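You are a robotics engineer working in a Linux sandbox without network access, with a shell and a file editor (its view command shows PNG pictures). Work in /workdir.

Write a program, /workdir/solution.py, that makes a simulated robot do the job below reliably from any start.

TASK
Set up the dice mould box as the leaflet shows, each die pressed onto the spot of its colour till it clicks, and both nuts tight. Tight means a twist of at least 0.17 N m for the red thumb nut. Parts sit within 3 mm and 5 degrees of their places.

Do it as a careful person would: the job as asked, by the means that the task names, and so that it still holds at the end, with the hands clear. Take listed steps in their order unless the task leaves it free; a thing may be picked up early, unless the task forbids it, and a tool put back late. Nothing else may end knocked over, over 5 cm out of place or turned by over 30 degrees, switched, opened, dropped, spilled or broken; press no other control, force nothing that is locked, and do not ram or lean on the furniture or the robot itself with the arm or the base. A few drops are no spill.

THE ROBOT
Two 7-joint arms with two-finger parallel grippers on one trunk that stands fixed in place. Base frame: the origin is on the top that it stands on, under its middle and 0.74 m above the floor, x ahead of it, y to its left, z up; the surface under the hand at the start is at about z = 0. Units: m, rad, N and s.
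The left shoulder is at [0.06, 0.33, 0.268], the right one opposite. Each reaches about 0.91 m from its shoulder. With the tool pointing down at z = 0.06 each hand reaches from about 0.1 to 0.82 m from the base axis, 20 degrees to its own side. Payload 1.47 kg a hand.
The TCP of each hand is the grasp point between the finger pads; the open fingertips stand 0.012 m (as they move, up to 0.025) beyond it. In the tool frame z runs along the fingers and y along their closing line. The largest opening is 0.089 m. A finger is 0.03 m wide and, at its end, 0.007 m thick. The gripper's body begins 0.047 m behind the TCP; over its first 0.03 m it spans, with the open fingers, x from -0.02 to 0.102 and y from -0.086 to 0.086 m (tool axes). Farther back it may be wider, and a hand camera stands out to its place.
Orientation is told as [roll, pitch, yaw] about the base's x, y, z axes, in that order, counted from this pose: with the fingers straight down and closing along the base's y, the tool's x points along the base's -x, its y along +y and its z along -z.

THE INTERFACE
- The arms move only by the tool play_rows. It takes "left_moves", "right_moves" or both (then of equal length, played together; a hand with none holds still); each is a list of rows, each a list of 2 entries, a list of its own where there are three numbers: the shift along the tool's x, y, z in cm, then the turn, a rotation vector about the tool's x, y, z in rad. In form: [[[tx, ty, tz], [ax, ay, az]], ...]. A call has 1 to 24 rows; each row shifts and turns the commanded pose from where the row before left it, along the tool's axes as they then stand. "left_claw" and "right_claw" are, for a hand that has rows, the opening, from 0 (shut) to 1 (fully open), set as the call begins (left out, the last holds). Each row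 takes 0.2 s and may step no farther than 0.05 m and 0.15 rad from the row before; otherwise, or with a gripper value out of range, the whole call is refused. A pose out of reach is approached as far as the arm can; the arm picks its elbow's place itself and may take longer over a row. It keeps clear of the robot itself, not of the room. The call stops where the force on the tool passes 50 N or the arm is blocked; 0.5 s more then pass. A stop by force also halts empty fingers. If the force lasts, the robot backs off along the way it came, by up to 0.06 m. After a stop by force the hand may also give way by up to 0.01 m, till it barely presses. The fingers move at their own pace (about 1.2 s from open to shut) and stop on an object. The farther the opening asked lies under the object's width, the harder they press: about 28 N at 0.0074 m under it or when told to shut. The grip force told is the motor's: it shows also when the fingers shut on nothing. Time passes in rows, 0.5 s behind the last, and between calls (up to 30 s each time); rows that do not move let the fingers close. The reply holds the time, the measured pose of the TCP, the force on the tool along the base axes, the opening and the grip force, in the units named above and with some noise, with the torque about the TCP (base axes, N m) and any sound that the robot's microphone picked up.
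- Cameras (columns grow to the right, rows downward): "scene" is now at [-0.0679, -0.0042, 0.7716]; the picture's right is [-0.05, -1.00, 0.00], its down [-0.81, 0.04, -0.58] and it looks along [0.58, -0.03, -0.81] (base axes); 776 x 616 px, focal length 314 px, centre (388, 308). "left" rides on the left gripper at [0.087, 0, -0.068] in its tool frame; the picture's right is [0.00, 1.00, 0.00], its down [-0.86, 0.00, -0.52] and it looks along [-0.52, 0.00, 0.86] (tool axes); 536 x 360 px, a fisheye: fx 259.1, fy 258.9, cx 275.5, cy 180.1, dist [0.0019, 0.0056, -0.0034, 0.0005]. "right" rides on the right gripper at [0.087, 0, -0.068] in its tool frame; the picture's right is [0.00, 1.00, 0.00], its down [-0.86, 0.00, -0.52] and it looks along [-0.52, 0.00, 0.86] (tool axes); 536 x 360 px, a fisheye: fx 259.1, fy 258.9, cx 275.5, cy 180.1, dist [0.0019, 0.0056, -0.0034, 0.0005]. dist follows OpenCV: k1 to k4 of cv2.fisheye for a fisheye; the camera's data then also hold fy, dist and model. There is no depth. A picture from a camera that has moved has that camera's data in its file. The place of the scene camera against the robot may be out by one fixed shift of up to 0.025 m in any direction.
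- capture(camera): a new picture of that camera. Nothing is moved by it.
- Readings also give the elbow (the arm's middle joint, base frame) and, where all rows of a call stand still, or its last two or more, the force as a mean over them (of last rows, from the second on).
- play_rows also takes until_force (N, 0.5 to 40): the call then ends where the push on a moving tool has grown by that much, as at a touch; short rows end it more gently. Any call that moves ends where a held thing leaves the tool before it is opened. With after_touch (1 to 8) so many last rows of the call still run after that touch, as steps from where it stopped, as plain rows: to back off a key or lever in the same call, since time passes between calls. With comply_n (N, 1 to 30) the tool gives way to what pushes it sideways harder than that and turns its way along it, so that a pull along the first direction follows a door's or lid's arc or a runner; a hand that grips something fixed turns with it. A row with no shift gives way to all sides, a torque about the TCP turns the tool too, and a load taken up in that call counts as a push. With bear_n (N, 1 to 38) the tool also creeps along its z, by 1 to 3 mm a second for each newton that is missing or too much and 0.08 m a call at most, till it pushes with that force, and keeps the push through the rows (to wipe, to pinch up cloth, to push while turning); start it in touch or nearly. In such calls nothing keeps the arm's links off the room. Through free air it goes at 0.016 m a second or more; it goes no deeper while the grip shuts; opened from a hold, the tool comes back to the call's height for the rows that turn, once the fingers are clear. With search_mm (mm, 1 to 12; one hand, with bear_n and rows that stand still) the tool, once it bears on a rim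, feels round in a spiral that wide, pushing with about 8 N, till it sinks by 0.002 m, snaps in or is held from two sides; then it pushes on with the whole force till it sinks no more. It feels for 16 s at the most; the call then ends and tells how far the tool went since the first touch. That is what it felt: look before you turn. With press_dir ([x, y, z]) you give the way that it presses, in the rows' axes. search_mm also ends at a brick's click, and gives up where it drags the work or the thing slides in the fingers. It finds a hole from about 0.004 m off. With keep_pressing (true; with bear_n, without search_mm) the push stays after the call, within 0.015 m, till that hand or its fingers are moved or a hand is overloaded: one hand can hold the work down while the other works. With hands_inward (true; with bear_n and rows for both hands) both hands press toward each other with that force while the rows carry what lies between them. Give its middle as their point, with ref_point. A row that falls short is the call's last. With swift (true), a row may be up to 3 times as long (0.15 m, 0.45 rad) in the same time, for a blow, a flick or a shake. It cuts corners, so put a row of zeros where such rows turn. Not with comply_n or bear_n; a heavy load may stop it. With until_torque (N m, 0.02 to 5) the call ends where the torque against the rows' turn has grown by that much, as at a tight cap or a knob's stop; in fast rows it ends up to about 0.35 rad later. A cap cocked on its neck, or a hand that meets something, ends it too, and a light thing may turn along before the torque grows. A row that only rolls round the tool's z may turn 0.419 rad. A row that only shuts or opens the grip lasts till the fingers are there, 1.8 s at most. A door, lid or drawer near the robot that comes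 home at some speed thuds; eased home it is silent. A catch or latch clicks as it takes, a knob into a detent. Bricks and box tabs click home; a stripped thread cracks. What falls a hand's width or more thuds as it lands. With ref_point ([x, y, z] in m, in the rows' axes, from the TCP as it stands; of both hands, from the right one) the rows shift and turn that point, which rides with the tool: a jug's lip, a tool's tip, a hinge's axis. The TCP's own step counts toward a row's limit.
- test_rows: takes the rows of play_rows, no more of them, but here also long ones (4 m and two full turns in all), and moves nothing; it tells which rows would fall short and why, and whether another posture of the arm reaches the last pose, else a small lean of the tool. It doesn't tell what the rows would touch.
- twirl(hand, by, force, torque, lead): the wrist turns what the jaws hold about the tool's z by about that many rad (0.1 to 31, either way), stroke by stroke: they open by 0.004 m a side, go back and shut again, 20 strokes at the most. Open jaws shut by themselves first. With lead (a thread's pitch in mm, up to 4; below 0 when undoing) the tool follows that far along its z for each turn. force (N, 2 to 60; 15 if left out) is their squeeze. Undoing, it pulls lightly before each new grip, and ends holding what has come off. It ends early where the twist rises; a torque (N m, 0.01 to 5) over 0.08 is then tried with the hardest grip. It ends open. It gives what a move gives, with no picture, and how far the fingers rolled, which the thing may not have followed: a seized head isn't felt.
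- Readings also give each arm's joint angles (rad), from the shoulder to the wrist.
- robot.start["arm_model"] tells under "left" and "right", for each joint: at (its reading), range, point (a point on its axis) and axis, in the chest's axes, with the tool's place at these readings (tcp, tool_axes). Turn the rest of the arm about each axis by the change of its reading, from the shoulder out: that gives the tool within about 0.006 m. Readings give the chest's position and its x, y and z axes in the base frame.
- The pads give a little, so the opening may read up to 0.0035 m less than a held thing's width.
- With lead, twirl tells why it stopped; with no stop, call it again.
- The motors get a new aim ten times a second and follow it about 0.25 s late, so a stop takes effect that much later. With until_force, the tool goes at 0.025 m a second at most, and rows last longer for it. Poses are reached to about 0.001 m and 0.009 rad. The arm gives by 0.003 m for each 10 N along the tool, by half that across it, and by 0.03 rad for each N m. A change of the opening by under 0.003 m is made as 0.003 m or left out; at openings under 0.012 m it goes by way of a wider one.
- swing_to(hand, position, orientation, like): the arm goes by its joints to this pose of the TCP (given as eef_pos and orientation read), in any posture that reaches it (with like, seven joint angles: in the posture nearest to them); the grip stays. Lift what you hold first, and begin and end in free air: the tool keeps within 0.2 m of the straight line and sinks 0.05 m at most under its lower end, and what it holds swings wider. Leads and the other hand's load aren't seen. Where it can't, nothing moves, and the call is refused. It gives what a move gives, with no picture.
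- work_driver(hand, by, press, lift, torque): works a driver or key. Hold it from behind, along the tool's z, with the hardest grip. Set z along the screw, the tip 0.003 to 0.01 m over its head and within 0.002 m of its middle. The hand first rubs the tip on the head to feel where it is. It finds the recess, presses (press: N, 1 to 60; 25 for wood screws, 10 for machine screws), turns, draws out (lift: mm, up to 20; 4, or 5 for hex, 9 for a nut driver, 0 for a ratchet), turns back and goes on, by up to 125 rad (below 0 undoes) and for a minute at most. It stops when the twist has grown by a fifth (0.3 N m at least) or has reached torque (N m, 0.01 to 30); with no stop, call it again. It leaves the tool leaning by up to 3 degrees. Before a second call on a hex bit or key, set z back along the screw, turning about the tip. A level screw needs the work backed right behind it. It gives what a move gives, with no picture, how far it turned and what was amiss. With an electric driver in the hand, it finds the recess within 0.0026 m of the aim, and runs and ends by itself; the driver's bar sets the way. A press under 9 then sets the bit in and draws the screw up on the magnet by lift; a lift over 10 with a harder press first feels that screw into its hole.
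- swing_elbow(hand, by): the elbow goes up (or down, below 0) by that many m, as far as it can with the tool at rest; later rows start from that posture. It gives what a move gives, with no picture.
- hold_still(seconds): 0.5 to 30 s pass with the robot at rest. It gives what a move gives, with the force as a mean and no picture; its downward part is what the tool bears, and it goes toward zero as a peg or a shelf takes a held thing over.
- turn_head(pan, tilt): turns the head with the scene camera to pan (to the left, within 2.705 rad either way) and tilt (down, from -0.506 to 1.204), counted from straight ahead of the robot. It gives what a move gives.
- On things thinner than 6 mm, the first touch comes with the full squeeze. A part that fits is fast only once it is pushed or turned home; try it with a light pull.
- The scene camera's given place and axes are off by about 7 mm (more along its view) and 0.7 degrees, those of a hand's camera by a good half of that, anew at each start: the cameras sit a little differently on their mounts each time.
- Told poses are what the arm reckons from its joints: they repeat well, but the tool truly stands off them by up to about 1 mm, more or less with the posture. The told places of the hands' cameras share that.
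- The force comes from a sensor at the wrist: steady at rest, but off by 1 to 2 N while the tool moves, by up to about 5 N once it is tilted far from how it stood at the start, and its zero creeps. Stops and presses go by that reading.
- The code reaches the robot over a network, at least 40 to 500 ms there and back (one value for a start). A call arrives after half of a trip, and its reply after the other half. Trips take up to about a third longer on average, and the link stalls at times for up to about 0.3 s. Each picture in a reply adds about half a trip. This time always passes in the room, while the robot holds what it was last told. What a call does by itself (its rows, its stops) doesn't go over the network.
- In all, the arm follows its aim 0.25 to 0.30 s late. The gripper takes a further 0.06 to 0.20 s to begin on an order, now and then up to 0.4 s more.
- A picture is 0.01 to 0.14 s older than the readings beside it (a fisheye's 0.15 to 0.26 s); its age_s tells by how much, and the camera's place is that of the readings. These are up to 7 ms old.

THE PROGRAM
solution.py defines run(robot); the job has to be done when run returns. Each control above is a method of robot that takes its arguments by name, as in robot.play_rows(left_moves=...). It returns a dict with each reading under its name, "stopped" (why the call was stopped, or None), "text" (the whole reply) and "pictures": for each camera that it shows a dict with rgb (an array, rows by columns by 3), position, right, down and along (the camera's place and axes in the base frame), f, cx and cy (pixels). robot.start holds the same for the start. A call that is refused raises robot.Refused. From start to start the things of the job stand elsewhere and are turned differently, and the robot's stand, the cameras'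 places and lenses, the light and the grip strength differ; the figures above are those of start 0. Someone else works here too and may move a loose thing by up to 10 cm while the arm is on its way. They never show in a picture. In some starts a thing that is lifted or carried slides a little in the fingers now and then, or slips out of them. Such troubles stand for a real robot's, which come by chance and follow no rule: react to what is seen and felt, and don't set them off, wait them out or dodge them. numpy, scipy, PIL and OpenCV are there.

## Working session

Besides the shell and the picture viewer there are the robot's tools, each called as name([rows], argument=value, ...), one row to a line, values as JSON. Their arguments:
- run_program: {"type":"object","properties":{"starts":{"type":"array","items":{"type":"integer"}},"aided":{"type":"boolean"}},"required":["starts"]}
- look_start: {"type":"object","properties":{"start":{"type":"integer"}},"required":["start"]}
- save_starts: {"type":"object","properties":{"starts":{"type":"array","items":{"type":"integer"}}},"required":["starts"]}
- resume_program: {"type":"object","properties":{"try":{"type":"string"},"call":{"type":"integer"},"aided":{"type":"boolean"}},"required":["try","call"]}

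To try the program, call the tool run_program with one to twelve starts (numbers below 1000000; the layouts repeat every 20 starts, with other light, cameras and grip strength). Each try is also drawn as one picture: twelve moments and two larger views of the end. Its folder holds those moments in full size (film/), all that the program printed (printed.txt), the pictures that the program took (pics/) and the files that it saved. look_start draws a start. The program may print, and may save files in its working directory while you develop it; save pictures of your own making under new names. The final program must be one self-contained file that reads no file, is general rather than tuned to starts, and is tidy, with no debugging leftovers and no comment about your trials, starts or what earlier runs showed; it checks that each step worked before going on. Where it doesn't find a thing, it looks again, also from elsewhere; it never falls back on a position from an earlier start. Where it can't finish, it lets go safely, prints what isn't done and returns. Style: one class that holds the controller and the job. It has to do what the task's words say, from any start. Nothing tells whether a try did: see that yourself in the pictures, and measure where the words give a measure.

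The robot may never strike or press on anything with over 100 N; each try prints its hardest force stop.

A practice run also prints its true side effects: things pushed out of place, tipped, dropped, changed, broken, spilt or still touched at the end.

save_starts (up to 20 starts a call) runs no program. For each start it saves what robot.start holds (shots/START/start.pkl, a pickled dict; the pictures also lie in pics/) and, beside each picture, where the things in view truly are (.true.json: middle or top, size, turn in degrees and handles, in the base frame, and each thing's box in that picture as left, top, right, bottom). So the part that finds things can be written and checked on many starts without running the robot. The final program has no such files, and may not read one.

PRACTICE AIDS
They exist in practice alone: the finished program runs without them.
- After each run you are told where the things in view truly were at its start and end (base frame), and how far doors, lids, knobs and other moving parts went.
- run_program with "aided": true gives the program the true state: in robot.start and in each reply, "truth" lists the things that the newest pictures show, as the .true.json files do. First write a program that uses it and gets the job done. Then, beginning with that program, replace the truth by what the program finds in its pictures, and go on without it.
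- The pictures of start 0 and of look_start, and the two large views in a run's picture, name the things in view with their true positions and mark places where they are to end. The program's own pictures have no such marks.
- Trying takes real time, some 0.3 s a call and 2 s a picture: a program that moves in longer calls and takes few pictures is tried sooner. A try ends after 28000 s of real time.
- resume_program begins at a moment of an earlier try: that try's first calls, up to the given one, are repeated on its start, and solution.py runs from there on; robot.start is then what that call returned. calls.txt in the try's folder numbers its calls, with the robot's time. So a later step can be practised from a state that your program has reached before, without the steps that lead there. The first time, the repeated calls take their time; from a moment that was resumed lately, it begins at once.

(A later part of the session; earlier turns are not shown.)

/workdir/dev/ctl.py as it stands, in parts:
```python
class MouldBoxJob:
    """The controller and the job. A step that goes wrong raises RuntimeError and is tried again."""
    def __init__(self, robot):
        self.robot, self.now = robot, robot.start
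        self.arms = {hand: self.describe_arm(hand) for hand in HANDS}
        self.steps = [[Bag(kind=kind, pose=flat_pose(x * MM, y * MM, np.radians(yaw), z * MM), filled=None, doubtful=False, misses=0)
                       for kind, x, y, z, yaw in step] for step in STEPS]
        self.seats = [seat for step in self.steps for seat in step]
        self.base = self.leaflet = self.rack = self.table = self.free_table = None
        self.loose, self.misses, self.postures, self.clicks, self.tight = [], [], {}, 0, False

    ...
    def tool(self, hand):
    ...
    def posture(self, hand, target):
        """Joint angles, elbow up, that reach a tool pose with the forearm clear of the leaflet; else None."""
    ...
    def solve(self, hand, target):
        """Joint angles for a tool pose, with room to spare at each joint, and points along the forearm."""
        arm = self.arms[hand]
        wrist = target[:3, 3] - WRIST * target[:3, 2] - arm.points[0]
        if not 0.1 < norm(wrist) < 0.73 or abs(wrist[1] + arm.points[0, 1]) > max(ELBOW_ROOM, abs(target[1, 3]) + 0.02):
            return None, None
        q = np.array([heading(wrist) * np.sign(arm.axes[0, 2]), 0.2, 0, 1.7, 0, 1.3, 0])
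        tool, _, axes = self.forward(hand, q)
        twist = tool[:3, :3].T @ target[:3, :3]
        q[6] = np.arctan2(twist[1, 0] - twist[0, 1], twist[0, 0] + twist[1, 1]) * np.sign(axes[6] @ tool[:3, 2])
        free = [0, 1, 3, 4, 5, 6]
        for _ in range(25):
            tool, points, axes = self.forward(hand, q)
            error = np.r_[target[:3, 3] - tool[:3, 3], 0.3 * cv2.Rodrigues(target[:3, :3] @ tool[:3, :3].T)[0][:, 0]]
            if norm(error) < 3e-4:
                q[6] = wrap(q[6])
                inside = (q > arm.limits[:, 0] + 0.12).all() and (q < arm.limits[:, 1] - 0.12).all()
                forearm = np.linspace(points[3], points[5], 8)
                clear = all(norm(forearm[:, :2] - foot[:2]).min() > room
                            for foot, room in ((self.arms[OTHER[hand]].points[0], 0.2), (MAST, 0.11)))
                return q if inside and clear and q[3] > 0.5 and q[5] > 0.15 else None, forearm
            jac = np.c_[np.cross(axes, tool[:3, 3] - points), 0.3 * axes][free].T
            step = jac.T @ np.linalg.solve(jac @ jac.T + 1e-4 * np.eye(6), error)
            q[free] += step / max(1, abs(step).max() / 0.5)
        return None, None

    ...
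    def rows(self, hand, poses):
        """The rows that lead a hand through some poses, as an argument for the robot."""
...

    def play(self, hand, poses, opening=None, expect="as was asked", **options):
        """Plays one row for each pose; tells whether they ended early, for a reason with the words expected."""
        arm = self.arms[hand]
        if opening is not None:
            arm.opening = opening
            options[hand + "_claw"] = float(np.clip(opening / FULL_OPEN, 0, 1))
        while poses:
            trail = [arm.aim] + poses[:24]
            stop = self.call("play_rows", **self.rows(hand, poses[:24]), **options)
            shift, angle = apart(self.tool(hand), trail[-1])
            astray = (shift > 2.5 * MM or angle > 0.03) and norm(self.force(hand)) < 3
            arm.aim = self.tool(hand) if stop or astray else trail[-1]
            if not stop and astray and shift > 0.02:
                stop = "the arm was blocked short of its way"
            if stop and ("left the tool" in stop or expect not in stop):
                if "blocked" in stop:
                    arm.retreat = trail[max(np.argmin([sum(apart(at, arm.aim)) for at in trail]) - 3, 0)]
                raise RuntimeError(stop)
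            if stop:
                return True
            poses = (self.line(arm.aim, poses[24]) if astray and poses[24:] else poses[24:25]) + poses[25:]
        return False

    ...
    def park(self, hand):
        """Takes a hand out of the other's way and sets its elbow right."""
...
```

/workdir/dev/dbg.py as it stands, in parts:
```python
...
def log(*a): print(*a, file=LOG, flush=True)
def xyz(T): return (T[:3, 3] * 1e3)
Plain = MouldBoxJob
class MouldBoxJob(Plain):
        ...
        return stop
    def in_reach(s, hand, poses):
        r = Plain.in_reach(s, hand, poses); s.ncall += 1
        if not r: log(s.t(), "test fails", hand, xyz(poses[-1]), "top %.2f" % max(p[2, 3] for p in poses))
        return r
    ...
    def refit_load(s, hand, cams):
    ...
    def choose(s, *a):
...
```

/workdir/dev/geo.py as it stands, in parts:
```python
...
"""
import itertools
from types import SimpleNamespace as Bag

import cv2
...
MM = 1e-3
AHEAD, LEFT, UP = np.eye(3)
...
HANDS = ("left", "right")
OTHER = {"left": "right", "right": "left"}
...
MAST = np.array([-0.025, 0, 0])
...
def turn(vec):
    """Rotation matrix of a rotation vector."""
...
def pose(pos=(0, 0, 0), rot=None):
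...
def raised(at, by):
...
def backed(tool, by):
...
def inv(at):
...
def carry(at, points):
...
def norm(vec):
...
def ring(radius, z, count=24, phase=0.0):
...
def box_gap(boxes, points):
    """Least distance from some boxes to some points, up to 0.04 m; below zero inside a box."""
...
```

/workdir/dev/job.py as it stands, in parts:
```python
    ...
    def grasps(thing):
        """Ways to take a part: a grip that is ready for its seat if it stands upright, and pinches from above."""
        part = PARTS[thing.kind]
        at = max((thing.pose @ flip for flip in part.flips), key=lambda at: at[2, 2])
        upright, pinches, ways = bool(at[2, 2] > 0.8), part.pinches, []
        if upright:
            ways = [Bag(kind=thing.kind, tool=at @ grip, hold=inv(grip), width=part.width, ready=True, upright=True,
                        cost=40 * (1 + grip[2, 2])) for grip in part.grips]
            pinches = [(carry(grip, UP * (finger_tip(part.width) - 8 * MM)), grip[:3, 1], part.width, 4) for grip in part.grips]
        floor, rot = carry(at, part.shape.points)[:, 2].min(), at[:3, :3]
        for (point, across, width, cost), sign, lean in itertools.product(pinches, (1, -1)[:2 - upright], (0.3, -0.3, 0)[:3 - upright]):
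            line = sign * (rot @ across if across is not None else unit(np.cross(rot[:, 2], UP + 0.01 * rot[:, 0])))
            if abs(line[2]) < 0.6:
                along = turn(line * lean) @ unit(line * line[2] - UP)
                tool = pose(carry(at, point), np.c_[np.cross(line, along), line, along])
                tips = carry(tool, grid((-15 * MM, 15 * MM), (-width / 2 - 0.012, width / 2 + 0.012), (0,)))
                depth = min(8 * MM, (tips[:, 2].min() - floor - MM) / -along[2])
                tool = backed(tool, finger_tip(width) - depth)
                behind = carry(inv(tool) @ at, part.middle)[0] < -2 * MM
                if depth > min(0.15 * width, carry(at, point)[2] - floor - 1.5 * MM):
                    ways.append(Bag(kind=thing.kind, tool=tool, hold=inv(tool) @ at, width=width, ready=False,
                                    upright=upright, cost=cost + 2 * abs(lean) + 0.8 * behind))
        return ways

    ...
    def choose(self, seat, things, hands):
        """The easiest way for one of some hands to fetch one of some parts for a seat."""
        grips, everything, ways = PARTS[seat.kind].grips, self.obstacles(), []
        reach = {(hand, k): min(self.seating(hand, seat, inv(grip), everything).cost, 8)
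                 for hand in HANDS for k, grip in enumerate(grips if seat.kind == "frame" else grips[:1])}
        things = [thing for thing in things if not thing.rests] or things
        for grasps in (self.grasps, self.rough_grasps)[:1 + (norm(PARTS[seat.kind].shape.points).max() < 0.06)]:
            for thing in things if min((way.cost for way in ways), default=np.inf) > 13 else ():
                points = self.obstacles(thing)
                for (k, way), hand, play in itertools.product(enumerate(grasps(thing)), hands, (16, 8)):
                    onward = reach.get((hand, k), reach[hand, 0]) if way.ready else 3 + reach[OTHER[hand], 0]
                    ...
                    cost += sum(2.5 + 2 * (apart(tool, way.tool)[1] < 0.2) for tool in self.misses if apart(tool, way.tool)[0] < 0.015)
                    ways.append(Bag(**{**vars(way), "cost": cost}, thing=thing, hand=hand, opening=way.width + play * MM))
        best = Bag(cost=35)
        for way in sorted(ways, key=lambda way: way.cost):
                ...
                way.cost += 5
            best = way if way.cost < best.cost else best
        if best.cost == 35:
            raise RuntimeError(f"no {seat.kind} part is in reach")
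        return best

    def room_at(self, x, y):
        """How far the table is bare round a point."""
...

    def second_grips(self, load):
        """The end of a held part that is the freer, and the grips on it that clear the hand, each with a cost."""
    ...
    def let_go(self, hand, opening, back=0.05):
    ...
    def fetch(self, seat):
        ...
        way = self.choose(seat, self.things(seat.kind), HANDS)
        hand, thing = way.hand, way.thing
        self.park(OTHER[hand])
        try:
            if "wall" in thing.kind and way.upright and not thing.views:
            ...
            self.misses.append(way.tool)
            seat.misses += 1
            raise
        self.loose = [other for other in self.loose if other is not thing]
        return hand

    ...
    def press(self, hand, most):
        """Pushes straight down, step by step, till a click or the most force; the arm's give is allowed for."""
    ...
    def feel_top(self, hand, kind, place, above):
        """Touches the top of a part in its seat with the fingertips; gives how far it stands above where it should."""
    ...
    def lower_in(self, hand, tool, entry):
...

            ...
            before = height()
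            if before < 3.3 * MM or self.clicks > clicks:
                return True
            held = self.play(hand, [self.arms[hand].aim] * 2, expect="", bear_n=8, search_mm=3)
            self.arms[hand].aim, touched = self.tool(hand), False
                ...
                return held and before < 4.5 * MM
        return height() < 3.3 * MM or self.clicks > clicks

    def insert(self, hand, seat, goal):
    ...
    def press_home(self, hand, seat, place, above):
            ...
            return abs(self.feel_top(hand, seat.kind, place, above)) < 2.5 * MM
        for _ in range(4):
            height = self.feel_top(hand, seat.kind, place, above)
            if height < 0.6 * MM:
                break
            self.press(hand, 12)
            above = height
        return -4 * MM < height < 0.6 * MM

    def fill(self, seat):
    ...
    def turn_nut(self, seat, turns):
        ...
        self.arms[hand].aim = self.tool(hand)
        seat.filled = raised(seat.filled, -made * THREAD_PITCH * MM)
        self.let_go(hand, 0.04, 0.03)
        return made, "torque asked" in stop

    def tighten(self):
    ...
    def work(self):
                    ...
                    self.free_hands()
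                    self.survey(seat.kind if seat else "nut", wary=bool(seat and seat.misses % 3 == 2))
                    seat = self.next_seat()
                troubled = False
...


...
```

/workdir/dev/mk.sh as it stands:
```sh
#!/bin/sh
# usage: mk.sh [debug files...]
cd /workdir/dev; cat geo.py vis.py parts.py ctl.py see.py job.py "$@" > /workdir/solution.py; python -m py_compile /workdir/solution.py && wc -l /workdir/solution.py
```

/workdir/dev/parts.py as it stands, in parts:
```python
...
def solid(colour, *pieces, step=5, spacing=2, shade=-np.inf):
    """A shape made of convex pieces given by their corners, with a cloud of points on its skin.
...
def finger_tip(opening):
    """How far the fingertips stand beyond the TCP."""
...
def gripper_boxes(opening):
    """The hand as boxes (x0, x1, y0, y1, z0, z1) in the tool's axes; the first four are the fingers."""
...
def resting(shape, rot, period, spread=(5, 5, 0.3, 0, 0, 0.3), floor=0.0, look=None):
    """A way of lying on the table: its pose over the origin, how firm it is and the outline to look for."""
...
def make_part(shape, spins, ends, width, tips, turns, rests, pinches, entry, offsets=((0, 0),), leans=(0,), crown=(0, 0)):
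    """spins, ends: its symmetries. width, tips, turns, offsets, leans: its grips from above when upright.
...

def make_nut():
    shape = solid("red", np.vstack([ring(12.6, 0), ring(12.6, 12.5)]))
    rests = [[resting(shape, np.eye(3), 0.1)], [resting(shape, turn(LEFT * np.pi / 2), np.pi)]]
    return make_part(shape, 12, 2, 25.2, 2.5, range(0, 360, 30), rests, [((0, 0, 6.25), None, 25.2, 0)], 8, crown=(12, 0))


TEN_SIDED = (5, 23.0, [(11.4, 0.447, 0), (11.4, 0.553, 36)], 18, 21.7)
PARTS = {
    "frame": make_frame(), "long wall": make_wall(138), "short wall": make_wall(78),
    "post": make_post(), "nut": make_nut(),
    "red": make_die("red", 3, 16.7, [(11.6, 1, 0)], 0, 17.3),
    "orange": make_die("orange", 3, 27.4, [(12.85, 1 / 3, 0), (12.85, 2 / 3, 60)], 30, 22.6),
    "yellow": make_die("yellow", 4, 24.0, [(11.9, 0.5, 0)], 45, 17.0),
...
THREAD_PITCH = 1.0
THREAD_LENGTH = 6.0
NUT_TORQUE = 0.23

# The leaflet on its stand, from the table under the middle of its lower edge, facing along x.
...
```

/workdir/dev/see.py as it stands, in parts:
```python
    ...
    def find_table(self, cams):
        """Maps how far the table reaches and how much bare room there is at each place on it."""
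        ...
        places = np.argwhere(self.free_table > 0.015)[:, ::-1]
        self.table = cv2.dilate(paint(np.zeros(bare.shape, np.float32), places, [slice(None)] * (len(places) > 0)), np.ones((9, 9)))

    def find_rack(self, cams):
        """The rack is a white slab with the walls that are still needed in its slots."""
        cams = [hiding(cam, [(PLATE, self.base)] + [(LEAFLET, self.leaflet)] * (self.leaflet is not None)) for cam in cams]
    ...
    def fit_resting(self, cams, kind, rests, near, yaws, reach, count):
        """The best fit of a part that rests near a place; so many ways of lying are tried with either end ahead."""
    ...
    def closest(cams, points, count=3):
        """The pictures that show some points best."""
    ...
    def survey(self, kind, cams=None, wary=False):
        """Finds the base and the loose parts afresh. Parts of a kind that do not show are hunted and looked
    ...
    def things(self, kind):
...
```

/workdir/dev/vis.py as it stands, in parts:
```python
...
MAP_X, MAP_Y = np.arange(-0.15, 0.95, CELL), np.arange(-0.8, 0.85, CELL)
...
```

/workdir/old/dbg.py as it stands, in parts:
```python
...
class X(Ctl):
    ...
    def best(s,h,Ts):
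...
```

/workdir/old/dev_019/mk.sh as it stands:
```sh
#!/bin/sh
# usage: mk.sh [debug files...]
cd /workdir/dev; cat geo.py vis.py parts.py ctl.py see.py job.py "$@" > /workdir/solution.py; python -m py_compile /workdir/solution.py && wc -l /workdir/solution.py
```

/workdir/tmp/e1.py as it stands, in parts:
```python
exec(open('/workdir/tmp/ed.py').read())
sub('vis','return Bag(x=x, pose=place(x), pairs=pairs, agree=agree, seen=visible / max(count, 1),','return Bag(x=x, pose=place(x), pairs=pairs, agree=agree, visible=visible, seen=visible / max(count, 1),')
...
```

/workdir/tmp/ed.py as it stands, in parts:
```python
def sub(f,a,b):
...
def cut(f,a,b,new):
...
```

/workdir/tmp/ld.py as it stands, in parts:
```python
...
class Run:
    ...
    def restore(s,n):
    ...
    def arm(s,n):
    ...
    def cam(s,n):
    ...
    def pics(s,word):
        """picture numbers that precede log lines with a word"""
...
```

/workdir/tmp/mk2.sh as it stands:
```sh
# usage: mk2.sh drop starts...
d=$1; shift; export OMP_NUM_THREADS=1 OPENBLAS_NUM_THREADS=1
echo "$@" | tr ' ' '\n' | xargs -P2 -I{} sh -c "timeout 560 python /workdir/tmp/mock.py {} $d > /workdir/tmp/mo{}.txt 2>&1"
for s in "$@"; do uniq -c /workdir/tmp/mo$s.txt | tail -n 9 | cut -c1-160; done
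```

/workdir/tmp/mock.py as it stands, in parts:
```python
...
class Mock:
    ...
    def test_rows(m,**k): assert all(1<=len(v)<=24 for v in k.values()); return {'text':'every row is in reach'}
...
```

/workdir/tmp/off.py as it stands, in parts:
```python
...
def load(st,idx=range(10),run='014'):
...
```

View /workdir/tmp/a.png

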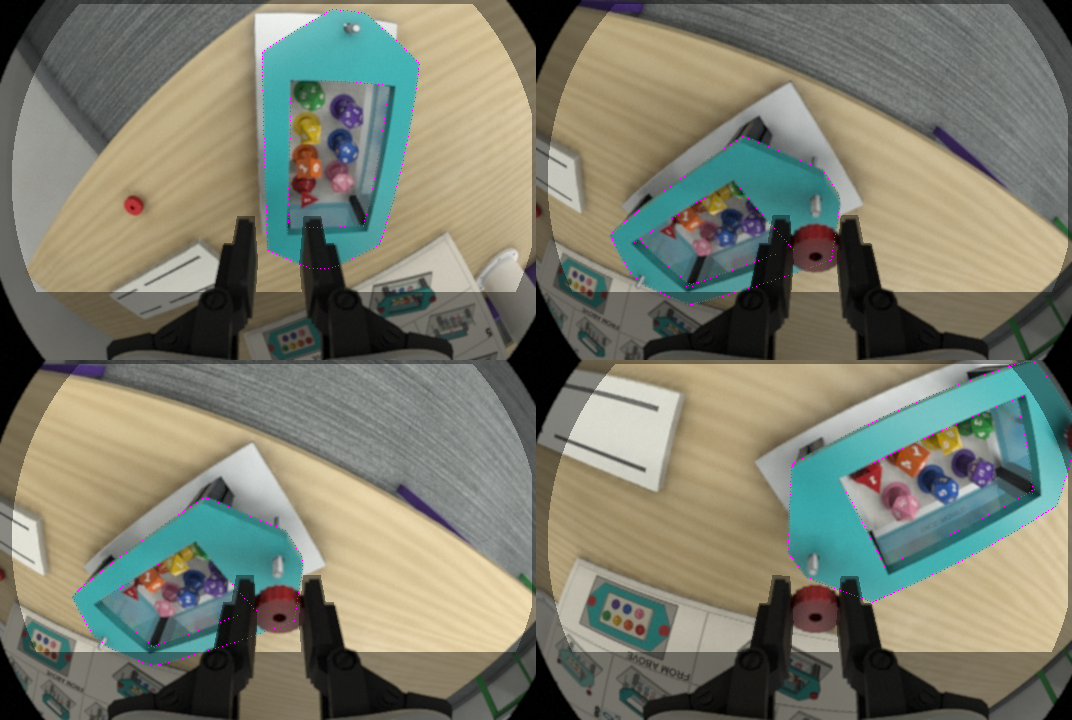

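```bash
cd /workdir; cp -r dev old/dev_025; cat > tmp/e2.py <<'EOF'
exec(open('/workdir/tmp/ed.py').read())
sub('geo','import itertools\n','import itertools\nimport re\n')
cut('parts','def make_nut():','TEN_SIDED','''def make_nut():
    shape = solid("red", np.vstack([ring(12.5, 6), ring(12.5, 14)]), np.vstack([ring(6, 0, 12), ring(6, 6, 12)]))
    rests = [[resting(shape, turn(LEFT * np.radians(tilt)), period)] for tilt, period in ((0, 0.1), (90, 2 * np.pi), (180, 0.1))]
    pinches = [((0, 0, 10), None, 25.2, 1), ((0, 0, -4), None, 12, 0)]
    return make_part(shape, 12, 1, 25.2, 5, range(0, 360, 30), rests, pinches, 8, crown=(12, 0))


''')
# self clearance
sub('ctl','''                forearm = np.linspace(points[3], points[5], 8)
                clear = all(norm(forearm[:, :2] - foot[:2]).min() > room
                            for foot, room in ((self.arms[OTHER[hand]].points[0], 0.2), (MAST, 0.11)))
''','''                forearm, neck = np.linspace(points[3], points[5], 8), np.linspace(backed(tool, 0.12)[:3, 3], points[5], 4)
                own, other, mast = arm.points[0], self.arms[OTHER[hand]].points[0], MAST + UP
                clear = all(norm(np.maximum(limb - top, (top - limb) * [1, 1, 0])).min() > room for limb, top, room in (
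                    (forearm, other + UP, 0.2), (neck, other, 0.17), (neck, own, 0.17), (forearm, mast, 0.11), (forearm[:1], mast, 0.15)))
''')
cut('ctl','    def in_reach(','    def play(','''    def verdict(self, hand, poses):
        """What the robot says of some poses for an arm as it stands now."""
        try:
            return self.robot.test_rows(**self.rows(hand, poses[::-(len(poses) // 24 + 1)][::-1]))["text"]
        except self.robot.Refused:
            return "fall short"

    def in_reach(self, hand, poses):
        return "fall short" not in self.verdict(hand, poses)

    def barred(self, hand, tool):
        """Whether no posture reaches a pose, wherever the other arm is."""
        text = self.verdict(hand, [tool])
        return "no clear posture" in text and "other arm" not in text

''')
sub('job','''            best = way if way.cost < best.cost else best
''','''            best = way if way.cost < best.cost and not self.barred(way.hand, way.tool) else best
''')
sub('job','''            if before < 3.3 * MM or self.clicks > clicks:
                return True
''','''            if before < 3.3 * MM or self.clicks > clicks:
                break
''')
sub('job','''        return height() < 3.3 * MM or self.clicks > clicks
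''','''        return -4.5 * MM < height() < 3.3 * MM or self.clicks > clicks
''')
sub('job','''        for _ in range(4):
            height = self.feel_top(hand, seat.kind, place, above)
            if height < 0.6 * MM:
                break
            self.press(hand, 12)
            above = height
        return -4 * MM < height < 0.6 * MM
''','''        before = np.inf
        for _ in range(4):
            height = self.feel_top(hand, seat.kind, place, above)
            if not 0 < height < before - 0.3 * MM:
                break
            self.press(hand, 12)
            before = above = height
        return -4 * MM < height < 1.5 * MM
''')
sub('job','''        seat.filled = raised(seat.filled, -made * THREAD_PITCH * MM)
        self.let_go(hand, 0.04, 0.03)
        return made, "torque asked" in stop
''','''        seat.filled = raised(seat.filled, max(-made * THREAD_PITCH * MM, seat.pose[2, 3] - seat.filled[2, 3] - THREAD_LENGTH * MM))
        self.let_go(hand, 0.04, 0.03)
        return made, "torque asked" in stop or any(float(twist) > NUT_LEAST for twist in re.findall(r"about ([\\d.]+) N m", stop))
''')
sub('parts','NUT_TORQUE = 0.23\n','NUT_TORQUE, NUT_LEAST = 0.23, 0.195\n')
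sub('job','''                    self.survey(seat.kind if seat else "nut", wary=bool(seat and seat.misses % 3 == 2))
''','''                    wary, self.failures = self.failures > 1, self.failures % 2
                    self.survey(seat.kind if seat else "nut", wary=wary)
''')
sub('job','''            seat.misses += 1
''','''            self.failures += 1
''')
sub('job','''        self.loose = [other for other in self.loose if other is not thing]
''','''        self.loose, self.failures = [other for other in self.loose if other is not thing], 0
''')
sub('ctl',', doubtful=False, misses=0)',', doubtful=False)')
sub('ctl','self.loose, self.misses, self.postures, self.clicks, self.tight = [], [], {}, 0, False','self.loose, self.misses, self.postures = [], [], {}\n        self.clicks, self.failures, self.tight = 0, 0, False')
sub('see','''[slice(None)] * (len(places) > 0)), np.ones((9, 9)))
''','''[slice(None)] * (len(places) > 0)), np.ones((9, 9)))
        for x, y, _ in [MAST] + [arm.points[0] for arm in self.arms.values()]:
            self.table *= np.hypot(MAP_X[:, None] - x, MAP_Y - y) > 0.075
''')
sub('dbg','''        r = Plain.in_reach(s, hand, poses); s.ncall += 1
''','''        r = Plain.in_reach(s, hand, poses)
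''')
sub('dbg','''    def in_reach(s,''','''    def verdict(s, hand, poses):
        s.ncall += 1; return Plain.verdict(s, hand, poses)
    def barred(s, hand, tool):
        r = Plain.barred(s, hand, tool)
        if r: log(s.t(), "barred", hand, xyz(tool), tool[:3, 2])
        return r
    def in_reach(s,''')
EOF
python tmp/e2.py; cat tmp/ed.py; sh dev/mk.sh dbg.py
cat > tmp/w6.py <<'EOF'
exec(open('/workdir/tmp/ld.py').read())
r=Run('022_start18');n=[n for n,l in r.pics('choose') if 'blue' in l][0];j=r.restore(n);j.barred=lambda h,t:False
for seat in j.seats[5:]:
    if seat.filled is None and j.things(seat.kind):
        t=time.time();w=j.choose(seat,j.things(seat.kind),HANDS);print(seat.kind,w.hand,'%.1f'%w.cost,w.tool[:3,3]*1e3,w.tool[:3,2],w.width,time.time()-t)
j=r.restore(r.pics('choose')[0][0]+0);
r=Run('022_start11')
for n,l in r.pics('load'):
    if ' nut 1' in l:
        j=r.restore(n);c=r.cam(n);ld=j.arms[c.hand].load;h=ld.hold.copy();print(j.refit_load(c.hand,[c]),(ld.hold-h)[:3,3]*1e3)
EOF
OMP_NUM_THREADS=1 python tmp/w6.py
```

```text
def sub(f,a,b):
    f='/workdir/dev/'+f+'.py';s=open(f).read(); assert s.count(a)==1,(f,s.count(a),a); open(f,'w').write(s.replace(a,b))
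def cut(f,a,b,new):
    f='/workdir/dev/'+f+'.py';s=open(f).read(); assert s.count(a)==1,(f,s.count(a),a); i=s.index(a);j=len(s) if b is None else s.index(b,i+1); open(f,'w').write(s[:i]+new+s[j:])
1833 /workdir/solution.py
blue left 10.9 [ 144.4 -224.5   29.8] [-0.3 -0.1 -0.9] 0.02319688775064499 0.46857500076293945
pink left 17.6 [ 44.9 151.   29.3] [-0.1  0.3 -1. ] 0.021 0.3252880573272705
post right 0.5 [331.6 -17.1  63.2] [-0.  0. -1.] 0.0202 0.18149089813232422
post right 0.5 [331.6 -17.1  63.2] [-0.  0. -1.] 0.0202 0.10390949249267578
post right 0.6 [331.6 -17.1  63.2] [-0.  0. -1.] 0.0202 0.10362672805786133
post left 0.8 [580.3 600.6  63.3] [ 0.  0. -1.] 0.0202 0.09110164642333984
long wall left 0.5 [602.3 449.1  64. ] [-0.  0. -1.] 0.004 0.20698118209838867
long wall left 0.6 [602.3 449.1  64. ] [-0.  0. -1.] 0.004 0.13212156295776367
short wall left 1.9 [707.7 532.   64.9] [-0. -0. -1.] 0.004 0.129777193069458
short wall left 1.9 [707.7 532.   64.9] [-0. -0. -1.] 0.004 0.08961105346679688
frame right 0.9 [204.7 115.2  26.8] [-0.  0. -1.] 0.0182 0.09750008583068848
nut left 0.5 [534.1 491.   30.3] [ 0. -0. -1.] 0.0252 0.36103296279907227
nut left 0.5 [534.1 491.   30.3] [ 0. -0. -1.] 0.0252 0.2746279239654541
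True [1.1 0.  0. ]
True [1.4 0.1 0. ]
True [1.6 0.  0. ]
```

```bash
cd /workdir; cat > tmp/w7.py <<'EOF'
exec(open('/workdir/tmp/ld.py').read())
j=MouldBoxJob(Bag(start=pickle.load(open('/workdir/shots/18/start.pkl','rb'))))
for kind,part in PARTS.items():
    for k,rests in enumerate(part.rests):
        out=[]
        for rest in rests[::2]:
            th=Bag(kind=kind,pose=rest.pose);row=[]
            for w in j.grasps(th):
                if w.ready: continue
                local=carry(w.hold,part.shape.cloud);b=local[(abs(local[:,0])<.015)&(local[:,2]<finger_tip(w.width)),1]
                row.append('%.0f:%+.0f%s'%(w.width*1e3,(np.ptp(b)-w.width)*1e3 if len(b) else 99,'' if j.second_grips(w)[1] else 'x'))
            out.append(' '.join(row))
        print(kind,k,' | '.join(out)[:260])
EOF
OMP_NUM_THREADS=1 python tmp/w7.py
```

```text
frame 0 18:+94 18:+94 18:+94 18:+94 18:+94 18:+94 18:+94 18:+94
long wall 0 4:+0 4:+0 4:+0 4:+0 4:+0 4:+0 4:+0 4:+0 4:+0 4:+0 4:+0 4:+0
long wall 1 50:+0 50:+0 50:+0 50:+0 50:+0x 50:+0x
short wall 0 4:+0 4:+0 4:+0 4:+0 4:+0 4:+0 4:+0 4:+0 4:+0 4:+0 4:+0 4:+0
short wall 1 50:+0 50:+0 50:+0 50:+0 50:+0x 50:+0x
post 0 20:-0 20:-0 20:-0 20:-0 20:-0 20:-0 20:-0 20:-0
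post 1 20:-0 20:-0 20:-0 20:-0 20:-0 20:-0 20:-0 20:-0 20:-0 20:-0 20:-0x 20:-0 20:-0 20:-0x 20:-0 20:-0 20:-0 20:-0 20:-0 20:-0 20:-0 20:-0 20:-0 20:-0 20:-0x 20:-0x 20:-0x 20:-0x 20:-0x 20:-0x
nut 0 25:-0x 25:-0x 25:-0x 25:-0x 25:-0x 25:-0x 25:-0x 25:-0x 25:-0x 25:-0x 25:-0x 25:-0x 25:-0x 25:-0x 25:-0x 25:-0x 25:-0x 25:-0x 25:-0x 25:-0x 25:-0x 25:-0x 25:-0x 25:-0x
nut 1 25:-0x 25:-0x 25:-0x 25:-0x 25:-0x 25:-0x 12:+13x 12:+13x 12:+13x 12:+13x 12:+13x 12:+13x
nut 2 25:-0 25:-0 12:+10 12:+10 12:+0 12:+10 12:+10 12:+0
red 0 18:-0 18:-0x 18:-0 18:-0x 18:-0 18:-0 19:-2 19:-2x 19:-2x 19:-2x 19:-2 19:-2x 21:-1x 21:-1x 21:-1x 21:-1x 21:-1x 21:-1x | 18:-0 18:-0x 18:-0 18:-0 18:-0 18:-0 19:-2 19:-2x 19:-2x 19:-2x 19:-2 19:-2x 21:-3x 21:-3x 21:-3x 21:-3x 21:-3x 21:-3x | 18:-0 18:-0x 18:-
red 1 17:+0x 17:+0x 17:+0x 17:+0x 17:+0x 17:+0x 17:+0x 17:+0x 17:+0x 17:+0x 17:+0x 17:+0x
red 2 18:-0 18:-0 18:-0 18:-0 18:-0 18:-0 19:-2 19:-2 19:-2 19:-2 19:-2 19:-2 21:-4x 21:-4x
orange 0 18:-0 18:-0x 18:-0 18:-0x 18:-0 18:-0 19:-2x 19:+3x 19:+3x 19:+3x 19:-2x 19:+3x 21:+1x 21:+1x 21:+1x 21:+1x 21:+1x 21:+1x | 18:-0 18:-0x 18:-0 18:-0x 18:-0 18:-0 19:-2x 19:+2x 19:+2x 19:+2x 19:-2x 19:+2x 21:+4x 21:+4x 21:+4x 21:+4x 21:+4x 21:+4x | 18:-0 18:-0x
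orange 1 23:-0x 23:-0x 23:-0x 23:-0x 23:-0x 23:-0x 23:-0x 23:-0x 23:-0x 23:-0x 23:-0x 23:-0x
yellow 0 18:-0 18:-0x 18:-0 18:-0x 18:-0 18:-0 19:-2x 19:-2x 19:-2x 19:-2x 19:-2x 19:-2x 21:+3x 21:+3x 21:+3x 21:+3x 21:+3x 21:+3x | 18:-0 18:-0x 18:-0 18:-0x 18:-0 18:-0 19:-2x 19:-0x 19:-2x 19:-0x 19:-2x 19:-2x 21:-0x 21:-2x 21:-0x 21:-2x 21:-0x 21:-0x | 18:-0 18:-0x
yellow 1 17:-0x 17:-0x 17:-0x 17:-0x 17:-0x 17:-0x 17:-0x 17:-0x
green 0 18:-0 18:-0x 18:-0 18:-0x 18:-0 18:-0 19:-2x 19:-2x 19:-2x 19:-2x 19:-2x 19:-2x 21:+1x 21:+1x 21:+1x 21:+1x 21:+1x 21:+1x | 18:-0 18:-0x 18:-0 18:-0x 18:-0 18:-0 19:-2x 19:+2x 19:-2x 19:+2x 19:-2x 19:-2x 21:+2x 21:+2x 21:+2x 21:+2x 21:+2x 21:+2x | 18:-0 18:-0x
green 1 22:-0x 22:-0x 22:-0x 22:-0x 22:-0x 22:-0x 22:-0x 22:-0x 22:-0x 22:-0x 22:-0x 22:-0x 22:-0x 22:-0x 22:-0x 22:-0x 22:-0x 22:-0x 22:-0x 22:-0x
pink 0 18:-0 18:-0x 18:-0 18:-0x 18:-0 18:-0 19:-2x 19:-2x 19:-2x 19:-2x 19:-2x 19:-2x 21:+1x 21:+1x 21:+1x 21:+1x 21:+1x 21:+1x | 18:-0 18:-0x 18:-0 18:-0x 18:-0 18:-0 19:-2x 19:+2x 19:-2x 19:+2x 19:-2x 19:-2x 21:+2x 21:+2x 21:+2x 21:+2x 21:+2x 21:+2x | 18:-0 18:-0x
pink 1 22:-0x 22:-0x 22:-0x 22:-0x 22:-0x 22:-0x 22:-0x 22:-0x 22:-0x 22:-0x 22:-0x 22:-0x 22:-0x 22:-0x 22:-0x 22:-0x 22:-0x 22:-0x 22:-0x 22:-0x
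blue 0 18:-0 18:-0x 18:-0 18:-0x 18:-0 18:-0 19:-2x 19:+2x 19:+2x 19:+2x 19:-2x 19:+2x 21:+0x 21:+0x 21:+0x 21:+0x 21:+0x 21:+0x | 18:-0 18:-0x 18:-0 18:-0x 18:-0 18:-0 19:+1x 19:+1x 19:+1x 19:+1x 19:+1x 19:+1x 21:+0x 21:+0x 21:+0x 21:+0x 21:+0x 21:+0x | 18:-0 18:-0x
blue 1 22:-0x 22:-0x 22:-0x 22:-0x 22:-0x 22:-0x 22:-0x 22:-0x 22:-0x 22:-0x 22:-0x 22:-0x
purple 0 18:-0 18:-0x 18:-0 18:-0x 18:-0 18:-0 19:+1x 19:+2x 19:+2x 19:+2x 19:+1x 19:+2x 21:-0x 21:-0x 21:-0x 21:-0x 21:-0x 21:-0x | 18:-0 18:-0x 18:-0 18:-0x 18:-0 18:-0 19:+2x 19:+2x 19:+2x 19:+2x 19:+2x 19:+2x 21:+1x 21:+1x 21:+1x 21:+1x 21:+1x 21:+1x | 18:-0 18:-0x
purple 1 21:-0x 21:-0x 21:-0x 21:-0x 21:-0x 21:-0x 21:-0x 21:-0x 21:-0x 21:-0x 21:-0x 21:-0x 21:-0x 21:-0x 21:-0x 21:-0x 21:-0x 21:-0x 21:-0x 21:-0x
```

```bash
cd /workdir; cat > tmp/e2.py <<'EOF'
exec(open('/workdir/tmp/ed.py').read())
sub('parts','[((0, 0, 10), None, 25.2, 1),','[((0, 0, 10), None, 25.2, 4),')
sub('job','''                behind = carry(inv(tool) @ at, part.middle)[0] < -2 * MM
                if depth > min(0.15 * width, carry(at, point)[2] - floor - 1.5 * MM):
''','''                behind = carry(inv(tool) @ at, part.middle)[0] < -2 * MM
                passes = box_gap(gripper_boxes(width + 8 * MM)[:2], carry(inv(tool) @ at, part.shape.cloud)) > 0
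                if passes and depth > min(0.15 * width, carry(at, point)[2] - floor - 1.5 * MM):
''')
EOF
python tmp/e2.py; OMP_NUM_THREADS=1 python tmp/w7.py | grep 'nut\|frame\|wall\|post 1' | cut -c1-150; sh dev/mk.sh dbg.py; rm -f tmp/world*.pkl; cat tmp/off.py | head -30; sh tmp/mk2.sh 0 18 11
```

```text
frame 0 18:+94 18:+94 18:+94 18:+94 18:+94 18:+94 18:+94 18:+94
long wall 0 4:+0 4:+0 4:+0 4:+0 4:+0 4:+0 4:+0 4:+0 4:+0 4:+0 4:+0 4:+0
long wall 1 50:+0 50:+0 50:+0 50:+0 50:+0x 50:+0x
short wall 0 4:+0 4:+0 4:+0 4:+0 4:+0 4:+0 4:+0 4:+0 4:+0 4:+0 4:+0 4:+0
short wall 1 50:+0 50:+0 50:+0 50:+0 50:+0x 50:+0x
post 1 20:-0 20:-0 20:-0 20:-0 20:-0 20:-0 20:-0 20:-0 20:-0 20:-0 20:-0x 20:-0 20:-0 20:-0x 20:-0 20:-0 20:-0 20:-0 20:-0 20:-0 20:-0 20:-0 20:-0 20:
nut 0 25:-0x 25:-0x 25:-0x 25:-0x 25:-0x 25:-0x 25:-0x 25:-0x 25:-0x 25:-0x 25:-0x 25:-0x 25:-0x 25:-0x 25:-0x 25:-0x 25:-0x 25:-0x 25:-0x 25:-0x 25:-
nut 1 25:-0x 25:-0x 25:-0x 25:-0x 25:-0x 25:-0x
nut 2 25:-0 25:-0 12:+0 12:+0
1834 /workdir/solution.py
import pickle,json,time,sys
for f in ('geo','vis','parts'): exec(open(f'/workdir/dev/{f}.py').read())
exec(open('/workdir/dev/ctl.py').read()+open('/workdir/dev/see.py').read())
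np.set_printoptions(precision=2,suppress=True,linewidth=170)
def truth(st):
    out={}
    for c in ('scene','left','right'):
        for t in json.load(open(f'/workdir/shots/{st%20}/pics/000_{c}.true.json'))['things']: out[(t['name'],tuple(t['centre']))]=t
    return list(out.values())
def load(st,idx=range(10),run='014'):
    V=pickle.load(open(f'/workdir/runs/{run}_start{st}/views.pkl','rb'));r=Bag(start=pickle.load(open(f'/workdir/shots/{st}/start.pkl','rb')))
    s=MouldBoxJob(r);C=[];r.hold_still=lambda seconds:s.now
    for i in idx:
        h,d,now=V[i];s.now=now;r.capture=lambda camera:{'pictures':{h:d}};C.append(s.look(h))
    return s,C
def over(cam,things,k=1):
    im=(cv2.resize(cam.rgb**.8*(.6+.4*cam.clear[...,None]),None,fx=k,fy=k,interpolation=cv2.INTER_CUBIC).clip(0,1)*255).astype('uint8')
    for sh,T in things:
        P=carry(T,sh.points);a,b,t=outline(cam,P,sh)
        for p in ((project(cam,P[a]+t*(P[b]-P[a]))+.5)*k-.5)[::2 if k==1 else 1]:
            i,j=int(round(p[1])),int(round(p[0]))
            if 0<=i<im.shape[0] and 0<=j<im.shape[1]: im[i,j]=(255,0,255)
    return im
def sheet(L,cols,f='/workdir/tmp/a.png'):
    h=max(i.shape[0] for i in L);w=max(i.shape[1] for i in L)
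    L=[np.pad(i,((0,h-i.shape[0]),(0,w-i.shape[1]),(0,0))) for i in L];L+=[L[0]*0]*(-len(L)%cols)
    cv2.imwrite(f,np.vstack([np.hstack(L[i:i+cols]) for i in range(0,len(L),cols)])[...,::-1])
def xyy(T): return None if T is None else np.r_[T[:2,3]*1e3,np.degrees(heading(T[:3,0]))].round(0)
      1 == start 18
     10 Setback: no green part is in reach
      1 Not done: the green part, the yellow part, the orange part, the red part, the purple part, the blue part, the pink part, the post part, the post part, t
      1 t=380 calls=499 pics=112 cpu=81 mem=554
      1 <string>:137: UserWarning: Gimbal lock detected. Setting third angle to zero since it is not possible to uniquely determine all angles.
      1 == start 11
      1 Done.
      1 t=1369 calls=804 pics=87 cpu=48 mem=555
```

```bash
cd /workdir; grep -m2 stock tmp/mock18/log.txt; cat > tmp/w6.py <<'EOF'
exec(open('/workdir/tmp/ld.py').read())
r=Run('022_start18')
np.set_printoptions(precision=2)
for n,l in r.pics('inspect')[:7]:
    j=r.restore(n);h=r.V[n][1];T=j.tool(h)@pose(UP*.05);o=j.arms[OTHER[h]].points[0]
    print(l[:40],h,T[:3,3],T[:3,2],[round(norm(backed(T,s)[:2,3]-o[:2]),3) for s in (.12,.16,.2,.247)],j.posture(h,T) is not None)
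j=r.restore(r.pics('inspect')[0][0]);j.barred=lambda h,t:False
for seat in j.seats[:7]:
    try: w=j.choose(seat,j.things(seat.kind),HANDS);print(seat.kind,w.hand,'%.1f'%w.cost,w.tool[:3,3]*1e3,w.tool[:3,2],w.width)
    except RuntimeError as e: print(e)
EOF
OMP_NUM_THREADS=1 python tmp/w6.py
```

```text
 103   98.9     stock frame [232  79   5] 0.71 z1.0 | long wall [604 450  30] 0.80 z1.0 | long wall [637 407  30] 0.79 z1.0 | short wall [709 532  30] 0.92 z1.0 | short wall [743 489  30] 0.87 z1.0 | post [582 604  28] 0.91 z1.0 | post [331 -14  28] 0.88 z1.0 | post [757 397  28] 0.86 z1.0 | post [800 384  29] 0.79 z1.0 | nut [581 544   7] 0.85 z-1.0 | nut [535 493   7] 0.80 z-1.0 | red [ 151 -112    9] 0.78 z-0.0 | orange [391 377  12] 0.88 z0.2 | yellow [291 -87   8] 0.87 z-0.0 | green [108 232  10] 0.85 z0.1 | pink [ 42 169  10] 0.90 z0.1 | blue [ 135 -221   10] 0.83 z0.1 | purple [81  2 10] 0.77 z0.1
 147  130.1   stock frame [231  79   5] 0.75 z1.0 | long wall [604 450  29] 0.81 z1.0 | long wall [638 407  30] 0.79 z1.0 | short wall [709 533  30] 0.88 z1.0 | short wall [744 489  30] 0.87 z1.0 | post [331 -14  28] 0.90 z1.0 | post [581 603  28] 0.88 z1.0 | post [758 397  28] 0.73 z1.0 | post [801 385  28] 0.83 z1.0 | nut [581 543   7] 0.87 z-1.0 | nut [535 494   7] 0.83 z-1.0 | red [ 151 -112    9] 0.78 z-0.0 | orange [391 377  11] 0.88 z0.1 | yellow [291 -87   8] 0.87 z-0.0 | green [107 231  10] 0.88 z0.1 | pink [ 42 169  10] 0.89 z0.1 | blue [ 135 -221   10] 0.83 z0.1 | purple [81  2 10] 0.84 z0.1
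109  137.7   inspect green 0.88 [-0.6 -0 right [0.11 0.23 0.03] [-0.32  0.13 -0.94] [np.float64(0.151), np.float64(0.163), np.float64(0.175), np.float64(0.19)] False
121  162.3   inspect green 0.84 [-0.3  0 right [0.43 0.06 0.03] [ 0.  0. -1.] [np.float64(0.461), np.float64(0.461), np.float64(0.461), np.float64(0.461)] True
163  222.1   inspect yellow 0.75 [ 0.1   left [ 0.31 -0.09  0.03] [-0.  0. -1.] [np.float64(0.349), np.float64(0.349), np.float64(0.349), np.float64(0.349)] True
204  293.3   inspect orange 0.72 [-0.    left [0.41 0.37 0.03] [ 0.    0.01 -1.  ] [np.float64(0.784), np.float64(0.784), np.float64(0.784), np.float64(0.783)] True
253  362.0   inspect red 0.59 [-0.4 -0.  right [ 0.14 -0.11  0.03] [-0.27  0.12 -0.96] [np.float64(0.47), np.float64(0.477), np.float64(0.485), np.float64(0.494)] True
307  419.1   inspect red 0.68 [-1.1 -0.6 left [ 0.14 -0.11  0.03] [-0.01 -0.01 -1.  ] [np.float64(0.235), np.float64(0.235), np.float64(0.235), np.float64(0.236)] True
360  503.4   inspect purple 0.72 [-0.2   left [ 0.09 -0.01  0.03] [-0.25  0.17 -0.95] [np.float64(0.306), np.float64(0.302), np.float64(0.298), np.float64(0.294)] True
no green part is in reach
yellow left 4.7 [312.57 -90.64  26.47] [ 0.    0.01 -1.  ] 0.0176
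orange left 4.9 [412.37 372.83  26.77] [ 0.    0.01 -1.  ] 0.0176
red right 4.3 [ 140.16 -111.91   28.81] [-0.27  0.12 -0.96] 0.0176
purple left 17.5 [ 94.17 -10.37  29.62] [-0.24  0.17 -0.96] 0.021
blue left 10.9 [ 144.32 -224.58   29.64] [-0.32 -0.13 -0.94] 0.02315981963262559
pink left 17.5 [ 46.45 150.13  29.56] [-0.1   0.28 -0.96] 0.021
```

```bash
cd /workdir; cat tmp/z7.py; cat > tmp/w2.py <<'EOF'
exec(open('/workdir/tmp/ld.py').read())
R=pickle.load(open('/workdir/tmp/w1.pkl','rb'));D=pickle.load(open('/workdir/runs/025_start18/probe.pkl','rb'))
j=MouldBoxJob(Bag(start=pickle.load(open('/workdir/shots/18/start.pkl','rb'))))
bad=np.array(['noposture' in r[1] for r in R])
for who in (0,1):
  for s in (.12,.16,.2,.247):
    d=np.array([norm((backed(t,s)[:3,3]-j.arms[OTHER[h] if who else h].points[0])[:2]) for h,t,*_ in D])
    edges=[0,.12,.13,.14,.15,.16,.17,.18,.19,.2,.22]
    print(who,s,*['%.2f:%d/%d'%(e,bad[m].sum(),m.sum()) for e,f in zip(edges,edges[1:]) for m in [(d>=e)&(d<f)]])
EOF
OMP_NUM_THREADS=1 python tmp/w2.py
```

```text
# stock benchmark: every recorded survey
exec(open('/workdir/tmp/ld.py').read())
for name in sys.argv[1:]:
    r=Run(name);last=0;seq=[];done=0
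    lines=[l.split() for l in open(f'/workdir/runs/{name}/log.txt')]
    tours=[];cur=list(range(1,23))
    tours.append(cur)
    for i,w in enumerate(lines):
        if len(w)>2 and w[2]=='survey' and int(w[0])>90:
            ns=[]
            for v in lines[i+1:]:
                if len(v)>3 and v[2]=='pic': ns.append(int(v[3]))
                if len(v)>2 and v[2]=='base': break
            tours.append(ns)
    for k,ns in enumerate(tours[:1]+tours[1:][:8][-3:]):
        if not ns or ns[-1]+(k==0) not in r.V: continue
        j=r.restore(23 if k==0 else ns[0]);t0=time.process_time()
        if k==0:
            for s in j.seats: s.filled=None
        cams=[r.cam(n) for n in ns]
        if k==0:
            old=j.leaflet;j.find_leaflet(cams);print(name,'leaflet',xyy(old),'->',xyy(j.leaflet))
        b=j.base;ok=j.refit_base(j.closest(cams,carry(j.base,PLATE.points)),4);fine=j.base;j.base=None;j.find_base(cams);coarse=j.base;j.base=fine
        j.rack=None;j.find_table(cams);j.find_rack(cams);j.take_stock(cams)
        T={}
        for n in ns:
            for t in r.V[n][5] or (): T[t['name'],tuple(t['centre'])]=t
        out=[]
        for t in j.loose:
            p=carry(t.pose,PARTS[t.kind].middle);c=[norm(np.array(x['centre'])-p)*1e3 for x in T.values() if all(w in x['name'] for w in t.kind.split()) and not(t.kind=='red' and 'nut' in x['name'])]
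            e=min(c) if c else -1
            if e>4 or t.score<.35 or 'wall' in t.kind: out.append('%s %.2f e%.0f'%(t.kind,t.score,e))
        miss=[k_ for k_ in PARTS if len(j.things(k_))!=j.needed(k_)]
        print('  ',ns[0],'base',ok,xyy(j.base)-xyy(b),'coarse',None if coarse is None else xyy(coarse)-xyy(b),'rack',xyy(j.rack),'|',', '.join(out),'| count off:',miss,'cpu %.0f'%(time.process_time()-t0))
0 0.12 0.00:0/0 0.12:0/0 0.13:0/0 0.14:1/3 0.15:5/6 0.16:4/7 0.17:1/16 0.18:1/25 0.19:0/32 0.20:1/31
0 0.16 0.00:0/0 0.12:0/0 0.13:0/0 0.14:0/0 0.15:0/0 0.16:1/1 0.17:2/5 0.18:4/8 0.19:4/19 0.20:2/52
0 0.2 0.00:0/0 0.12:0/0 0.13:0/0 0.14:0/0 0.15:0/0 0.16:0/0 0.17:1/2 0.18:0/0 0.19:2/6 0.20:6/27
0 0.247 0.00:0/0 0.12:0/0 0.13:0/0 0.14:0/0 0.15:1/2 0.16:0/0 0.17:0/1 0.18:0/1 0.19:0/2 0.20:1/3
1 0.12 0.00:0/0 0.12:4/4 0.13:5/6 0.14:8/15 0.15:7/14 0.16:5/14 0.17:4/21 0.18:1/17 0.19:1/24 0.20:1/55
1 0.16 0.00:0/0 0.12:2/2 0.13:4/4 0.14:4/5 0.15:6/11 0.16:11/17 0.17:4/17 0.18:3/14 0.19:2/29 0.20:3/38
1 0.2 0.00:0/0 0.12:1/1 0.13:3/3 0.14:2/3 0.15:10/11 0.16:7/11 0.17:2/9 0.18:5/19 0.19:2/16 0.20:6/51
1 0.247 0.00:0/0 0.12:0/0 0.13:4/4 0.14:7/8 0.15:4/5 0.16:8/8 0.17:2/8 0.18:2/13 0.19:1/12 0.20:4/45
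```

```bash
cd /workdir; cat > tmp/e2.py <<'EOF'
exec(open('/workdir/tmp/ed.py').read())
cut('ctl','                forearm, neck = np.linspace','                return q if inside','''                forearm, other = np.linspace(points[3], points[5], 8), self.arms[OTHER[hand]].points[0]
                clear = all(norm((limb - foot)[..., :2]).min() > room for limb, foot, room in (
                    (forearm, other, 0.2), (wrist + arm.points[0], other, 0.175), (forearm, MAST, 0.11), (forearm[:1], MAST, 0.15)))
''')
cut('ctl','    def barred(','    def play(','''    def barred(self, hand, tool):
        """Whether no posture reaches a pose, even with the other arm out of the way."""
        self.park(OTHER[hand])
        return "no clear posture" in self.verdict(hand, [tool])

''')
cut('job','        best = Bag(cost=35)','    def room_at','''        for way in ways:
            way.weighed = way.upright
        while min((way.cost for way in ways), default=np.inf) < 35:
            way = min(ways, key=lambda way: way.cost)
            if not way.weighed:
                way.cost, way.weighed = way.cost + 5 * (not self.second_grips(way)[1]), True
            elif self.barred(way.hand, way.tool):
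                way.cost = np.inf
            else:
                return way
        raise RuntimeError(f"no {seat.kind} part is in reach")

''')
sub('job','''        for way in ways:
            way.weighed = way.upright
''','')
sub('job','''ways.append(Bag(**{**vars(way), "cost": cost}, thing=thing, hand=hand, opening=way.width + play * MM))''',
'''ways.append(Bag(**{**vars(way), "cost": cost}, thing=thing, hand=hand, opening=way.width + play * MM,
                                    weighed=way.upright))''')
sub('job','''        hand, thing = way.hand, way.thing
        self.park(OTHER[hand])
''','''        hand, thing = way.hand, way.thing
''')
sub('job','"""The easiest way for one of some hands to fetch one of some parts for a seat."""','"""The easiest way for one of some hands to fetch one of some parts for a seat; the other hand is then parked."""')
EOF
python tmp/e2.py; OMP_NUM_THREADS=1 python tmp/w6.py | tail -7
cat > tmp/w8.py <<'EOF'
exec(open('/workdir/tmp/ld.py').read())
part=PARTS['nut']
for name in sys.argv[1:]:
    r=Run(name);j=r.restore(23);cams=[r.cam(n) for n in range(1,23)];j.find_table(cams)
    for t in j.things('nut'):
        p=carry(t.pose,[0,0,.006]);near=j.closest(cams,p[None])
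        print(name,(p*1e3).round(),*['%.2f'%j.fit_resting(near,'nut',rests,pose(p*[1,1,0]),rests[0].yaws[::2],6,3).score for rests in part.rests],'stations only',*['%.2f'%j.fit_resting(j.closest(cams[:10],p[None]),'nut',rests,pose(p*[1,1,0]),rests[0].yaws[::2],6,3).score for rests in part.rests])
    for n,l in r.pics('inspect'):
        if ' nut ' in l:
            j=r.restore(n);c=r.cam(n);t=min(j.things('nut'),key=lambda t:norm(t.pose[:3,3]-c.tool[:3,3]))
            print('   inspect',*['%.2f'%j.fit_resting([c],'nut',rests,pose(t.pose[:3,3]*[1,1,0]),rests[0].yaws,12,3).score for rests in part.rests])
EOF
OMP_NUM_THREADS=1 python tmp/w8.py 022_start{4,6,8,9,11,18}
```

```text
green right 11.3 [114.63 226.14  29.33] [-0.32  0.13 -0.94] 0.036086153550042854
yellow left 4.7 [312.57 -90.64  26.47] [ 0.    0.01 -1.  ] 0.0176
orange left 4.9 [412.37 372.83  26.77] [ 0.    0.01 -1.  ] 0.0176
red right 4.3 [ 140.16 -111.91   28.81] [-0.27  0.12 -0.96] 0.0176
purple left 17.5 [ 94.17 -10.37  29.62] [-0.24  0.17 -0.96] 0.021
blue left 16.8 [ 129.34 -229.35   29.64] [-0.29 -0.06 -0.96] 0.019
pink left 17.5 [ 46.45 150.13  29.56] [-0.1   0.28 -0.96] 0.021
022_start4 [384.  37.   6.] 0.80 0.59 0.59 stations only 0.89 0.50 0.70
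022_start4 [403. 131.   6.] 0.71 0.63 0.52 stations only 0.93 0.52 0.67
022_start6 [334. 349.   6.] 0.86 0.65 0.48 stations only 0.86 0.65 0.48
022_start6 [309. 273.   6.] 0.86 0.59 0.57 stations only 0.88 0.58 0.56
022_start8 [631. 293.   6.] 0.79 0.55 0.50 stations only 0.88 0.56 0.61
022_start8 [569. 197.   6.] 0.73 0.58 0.58 stations only 0.85 0.51 0.66
022_start9 [642. 405.   6.] 0.84 0.61 0.53 stations only 0.82 0.59 0.53
022_start9 [415. -50.   6.] 0.82 0.48 0.44 stations only 0.92 0.53 0.62
022_start11 [355. 211.   6.] 0.84 0.50 0.56 stations only 0.85 0.50 0.52
022_start11 [616.  98.   6.] 0.87 0.69 0.63 stations only 0.86 0.46 0.68
   inspect 0.91 0.58 0.49
   inspect 0.89 0.58 0.44
   inspect 0.92 0.56 0.44
   inspect 0.93 0.56 0.49
   inspect 0.00 0.00 0.00
   inspect 0.91 0.59 0.55
   inspect 0.86 0.58 0.61
   inspect 0.83 0.58 0.59
022_start18 [580. 541.   6.] 0.80 0.53 0.50 stations only 0.87 0.61 0.61
022_start18 [534. 493.   6.] 0.81 0.59 0.70 stations only 0.89 0.51 0.58
```

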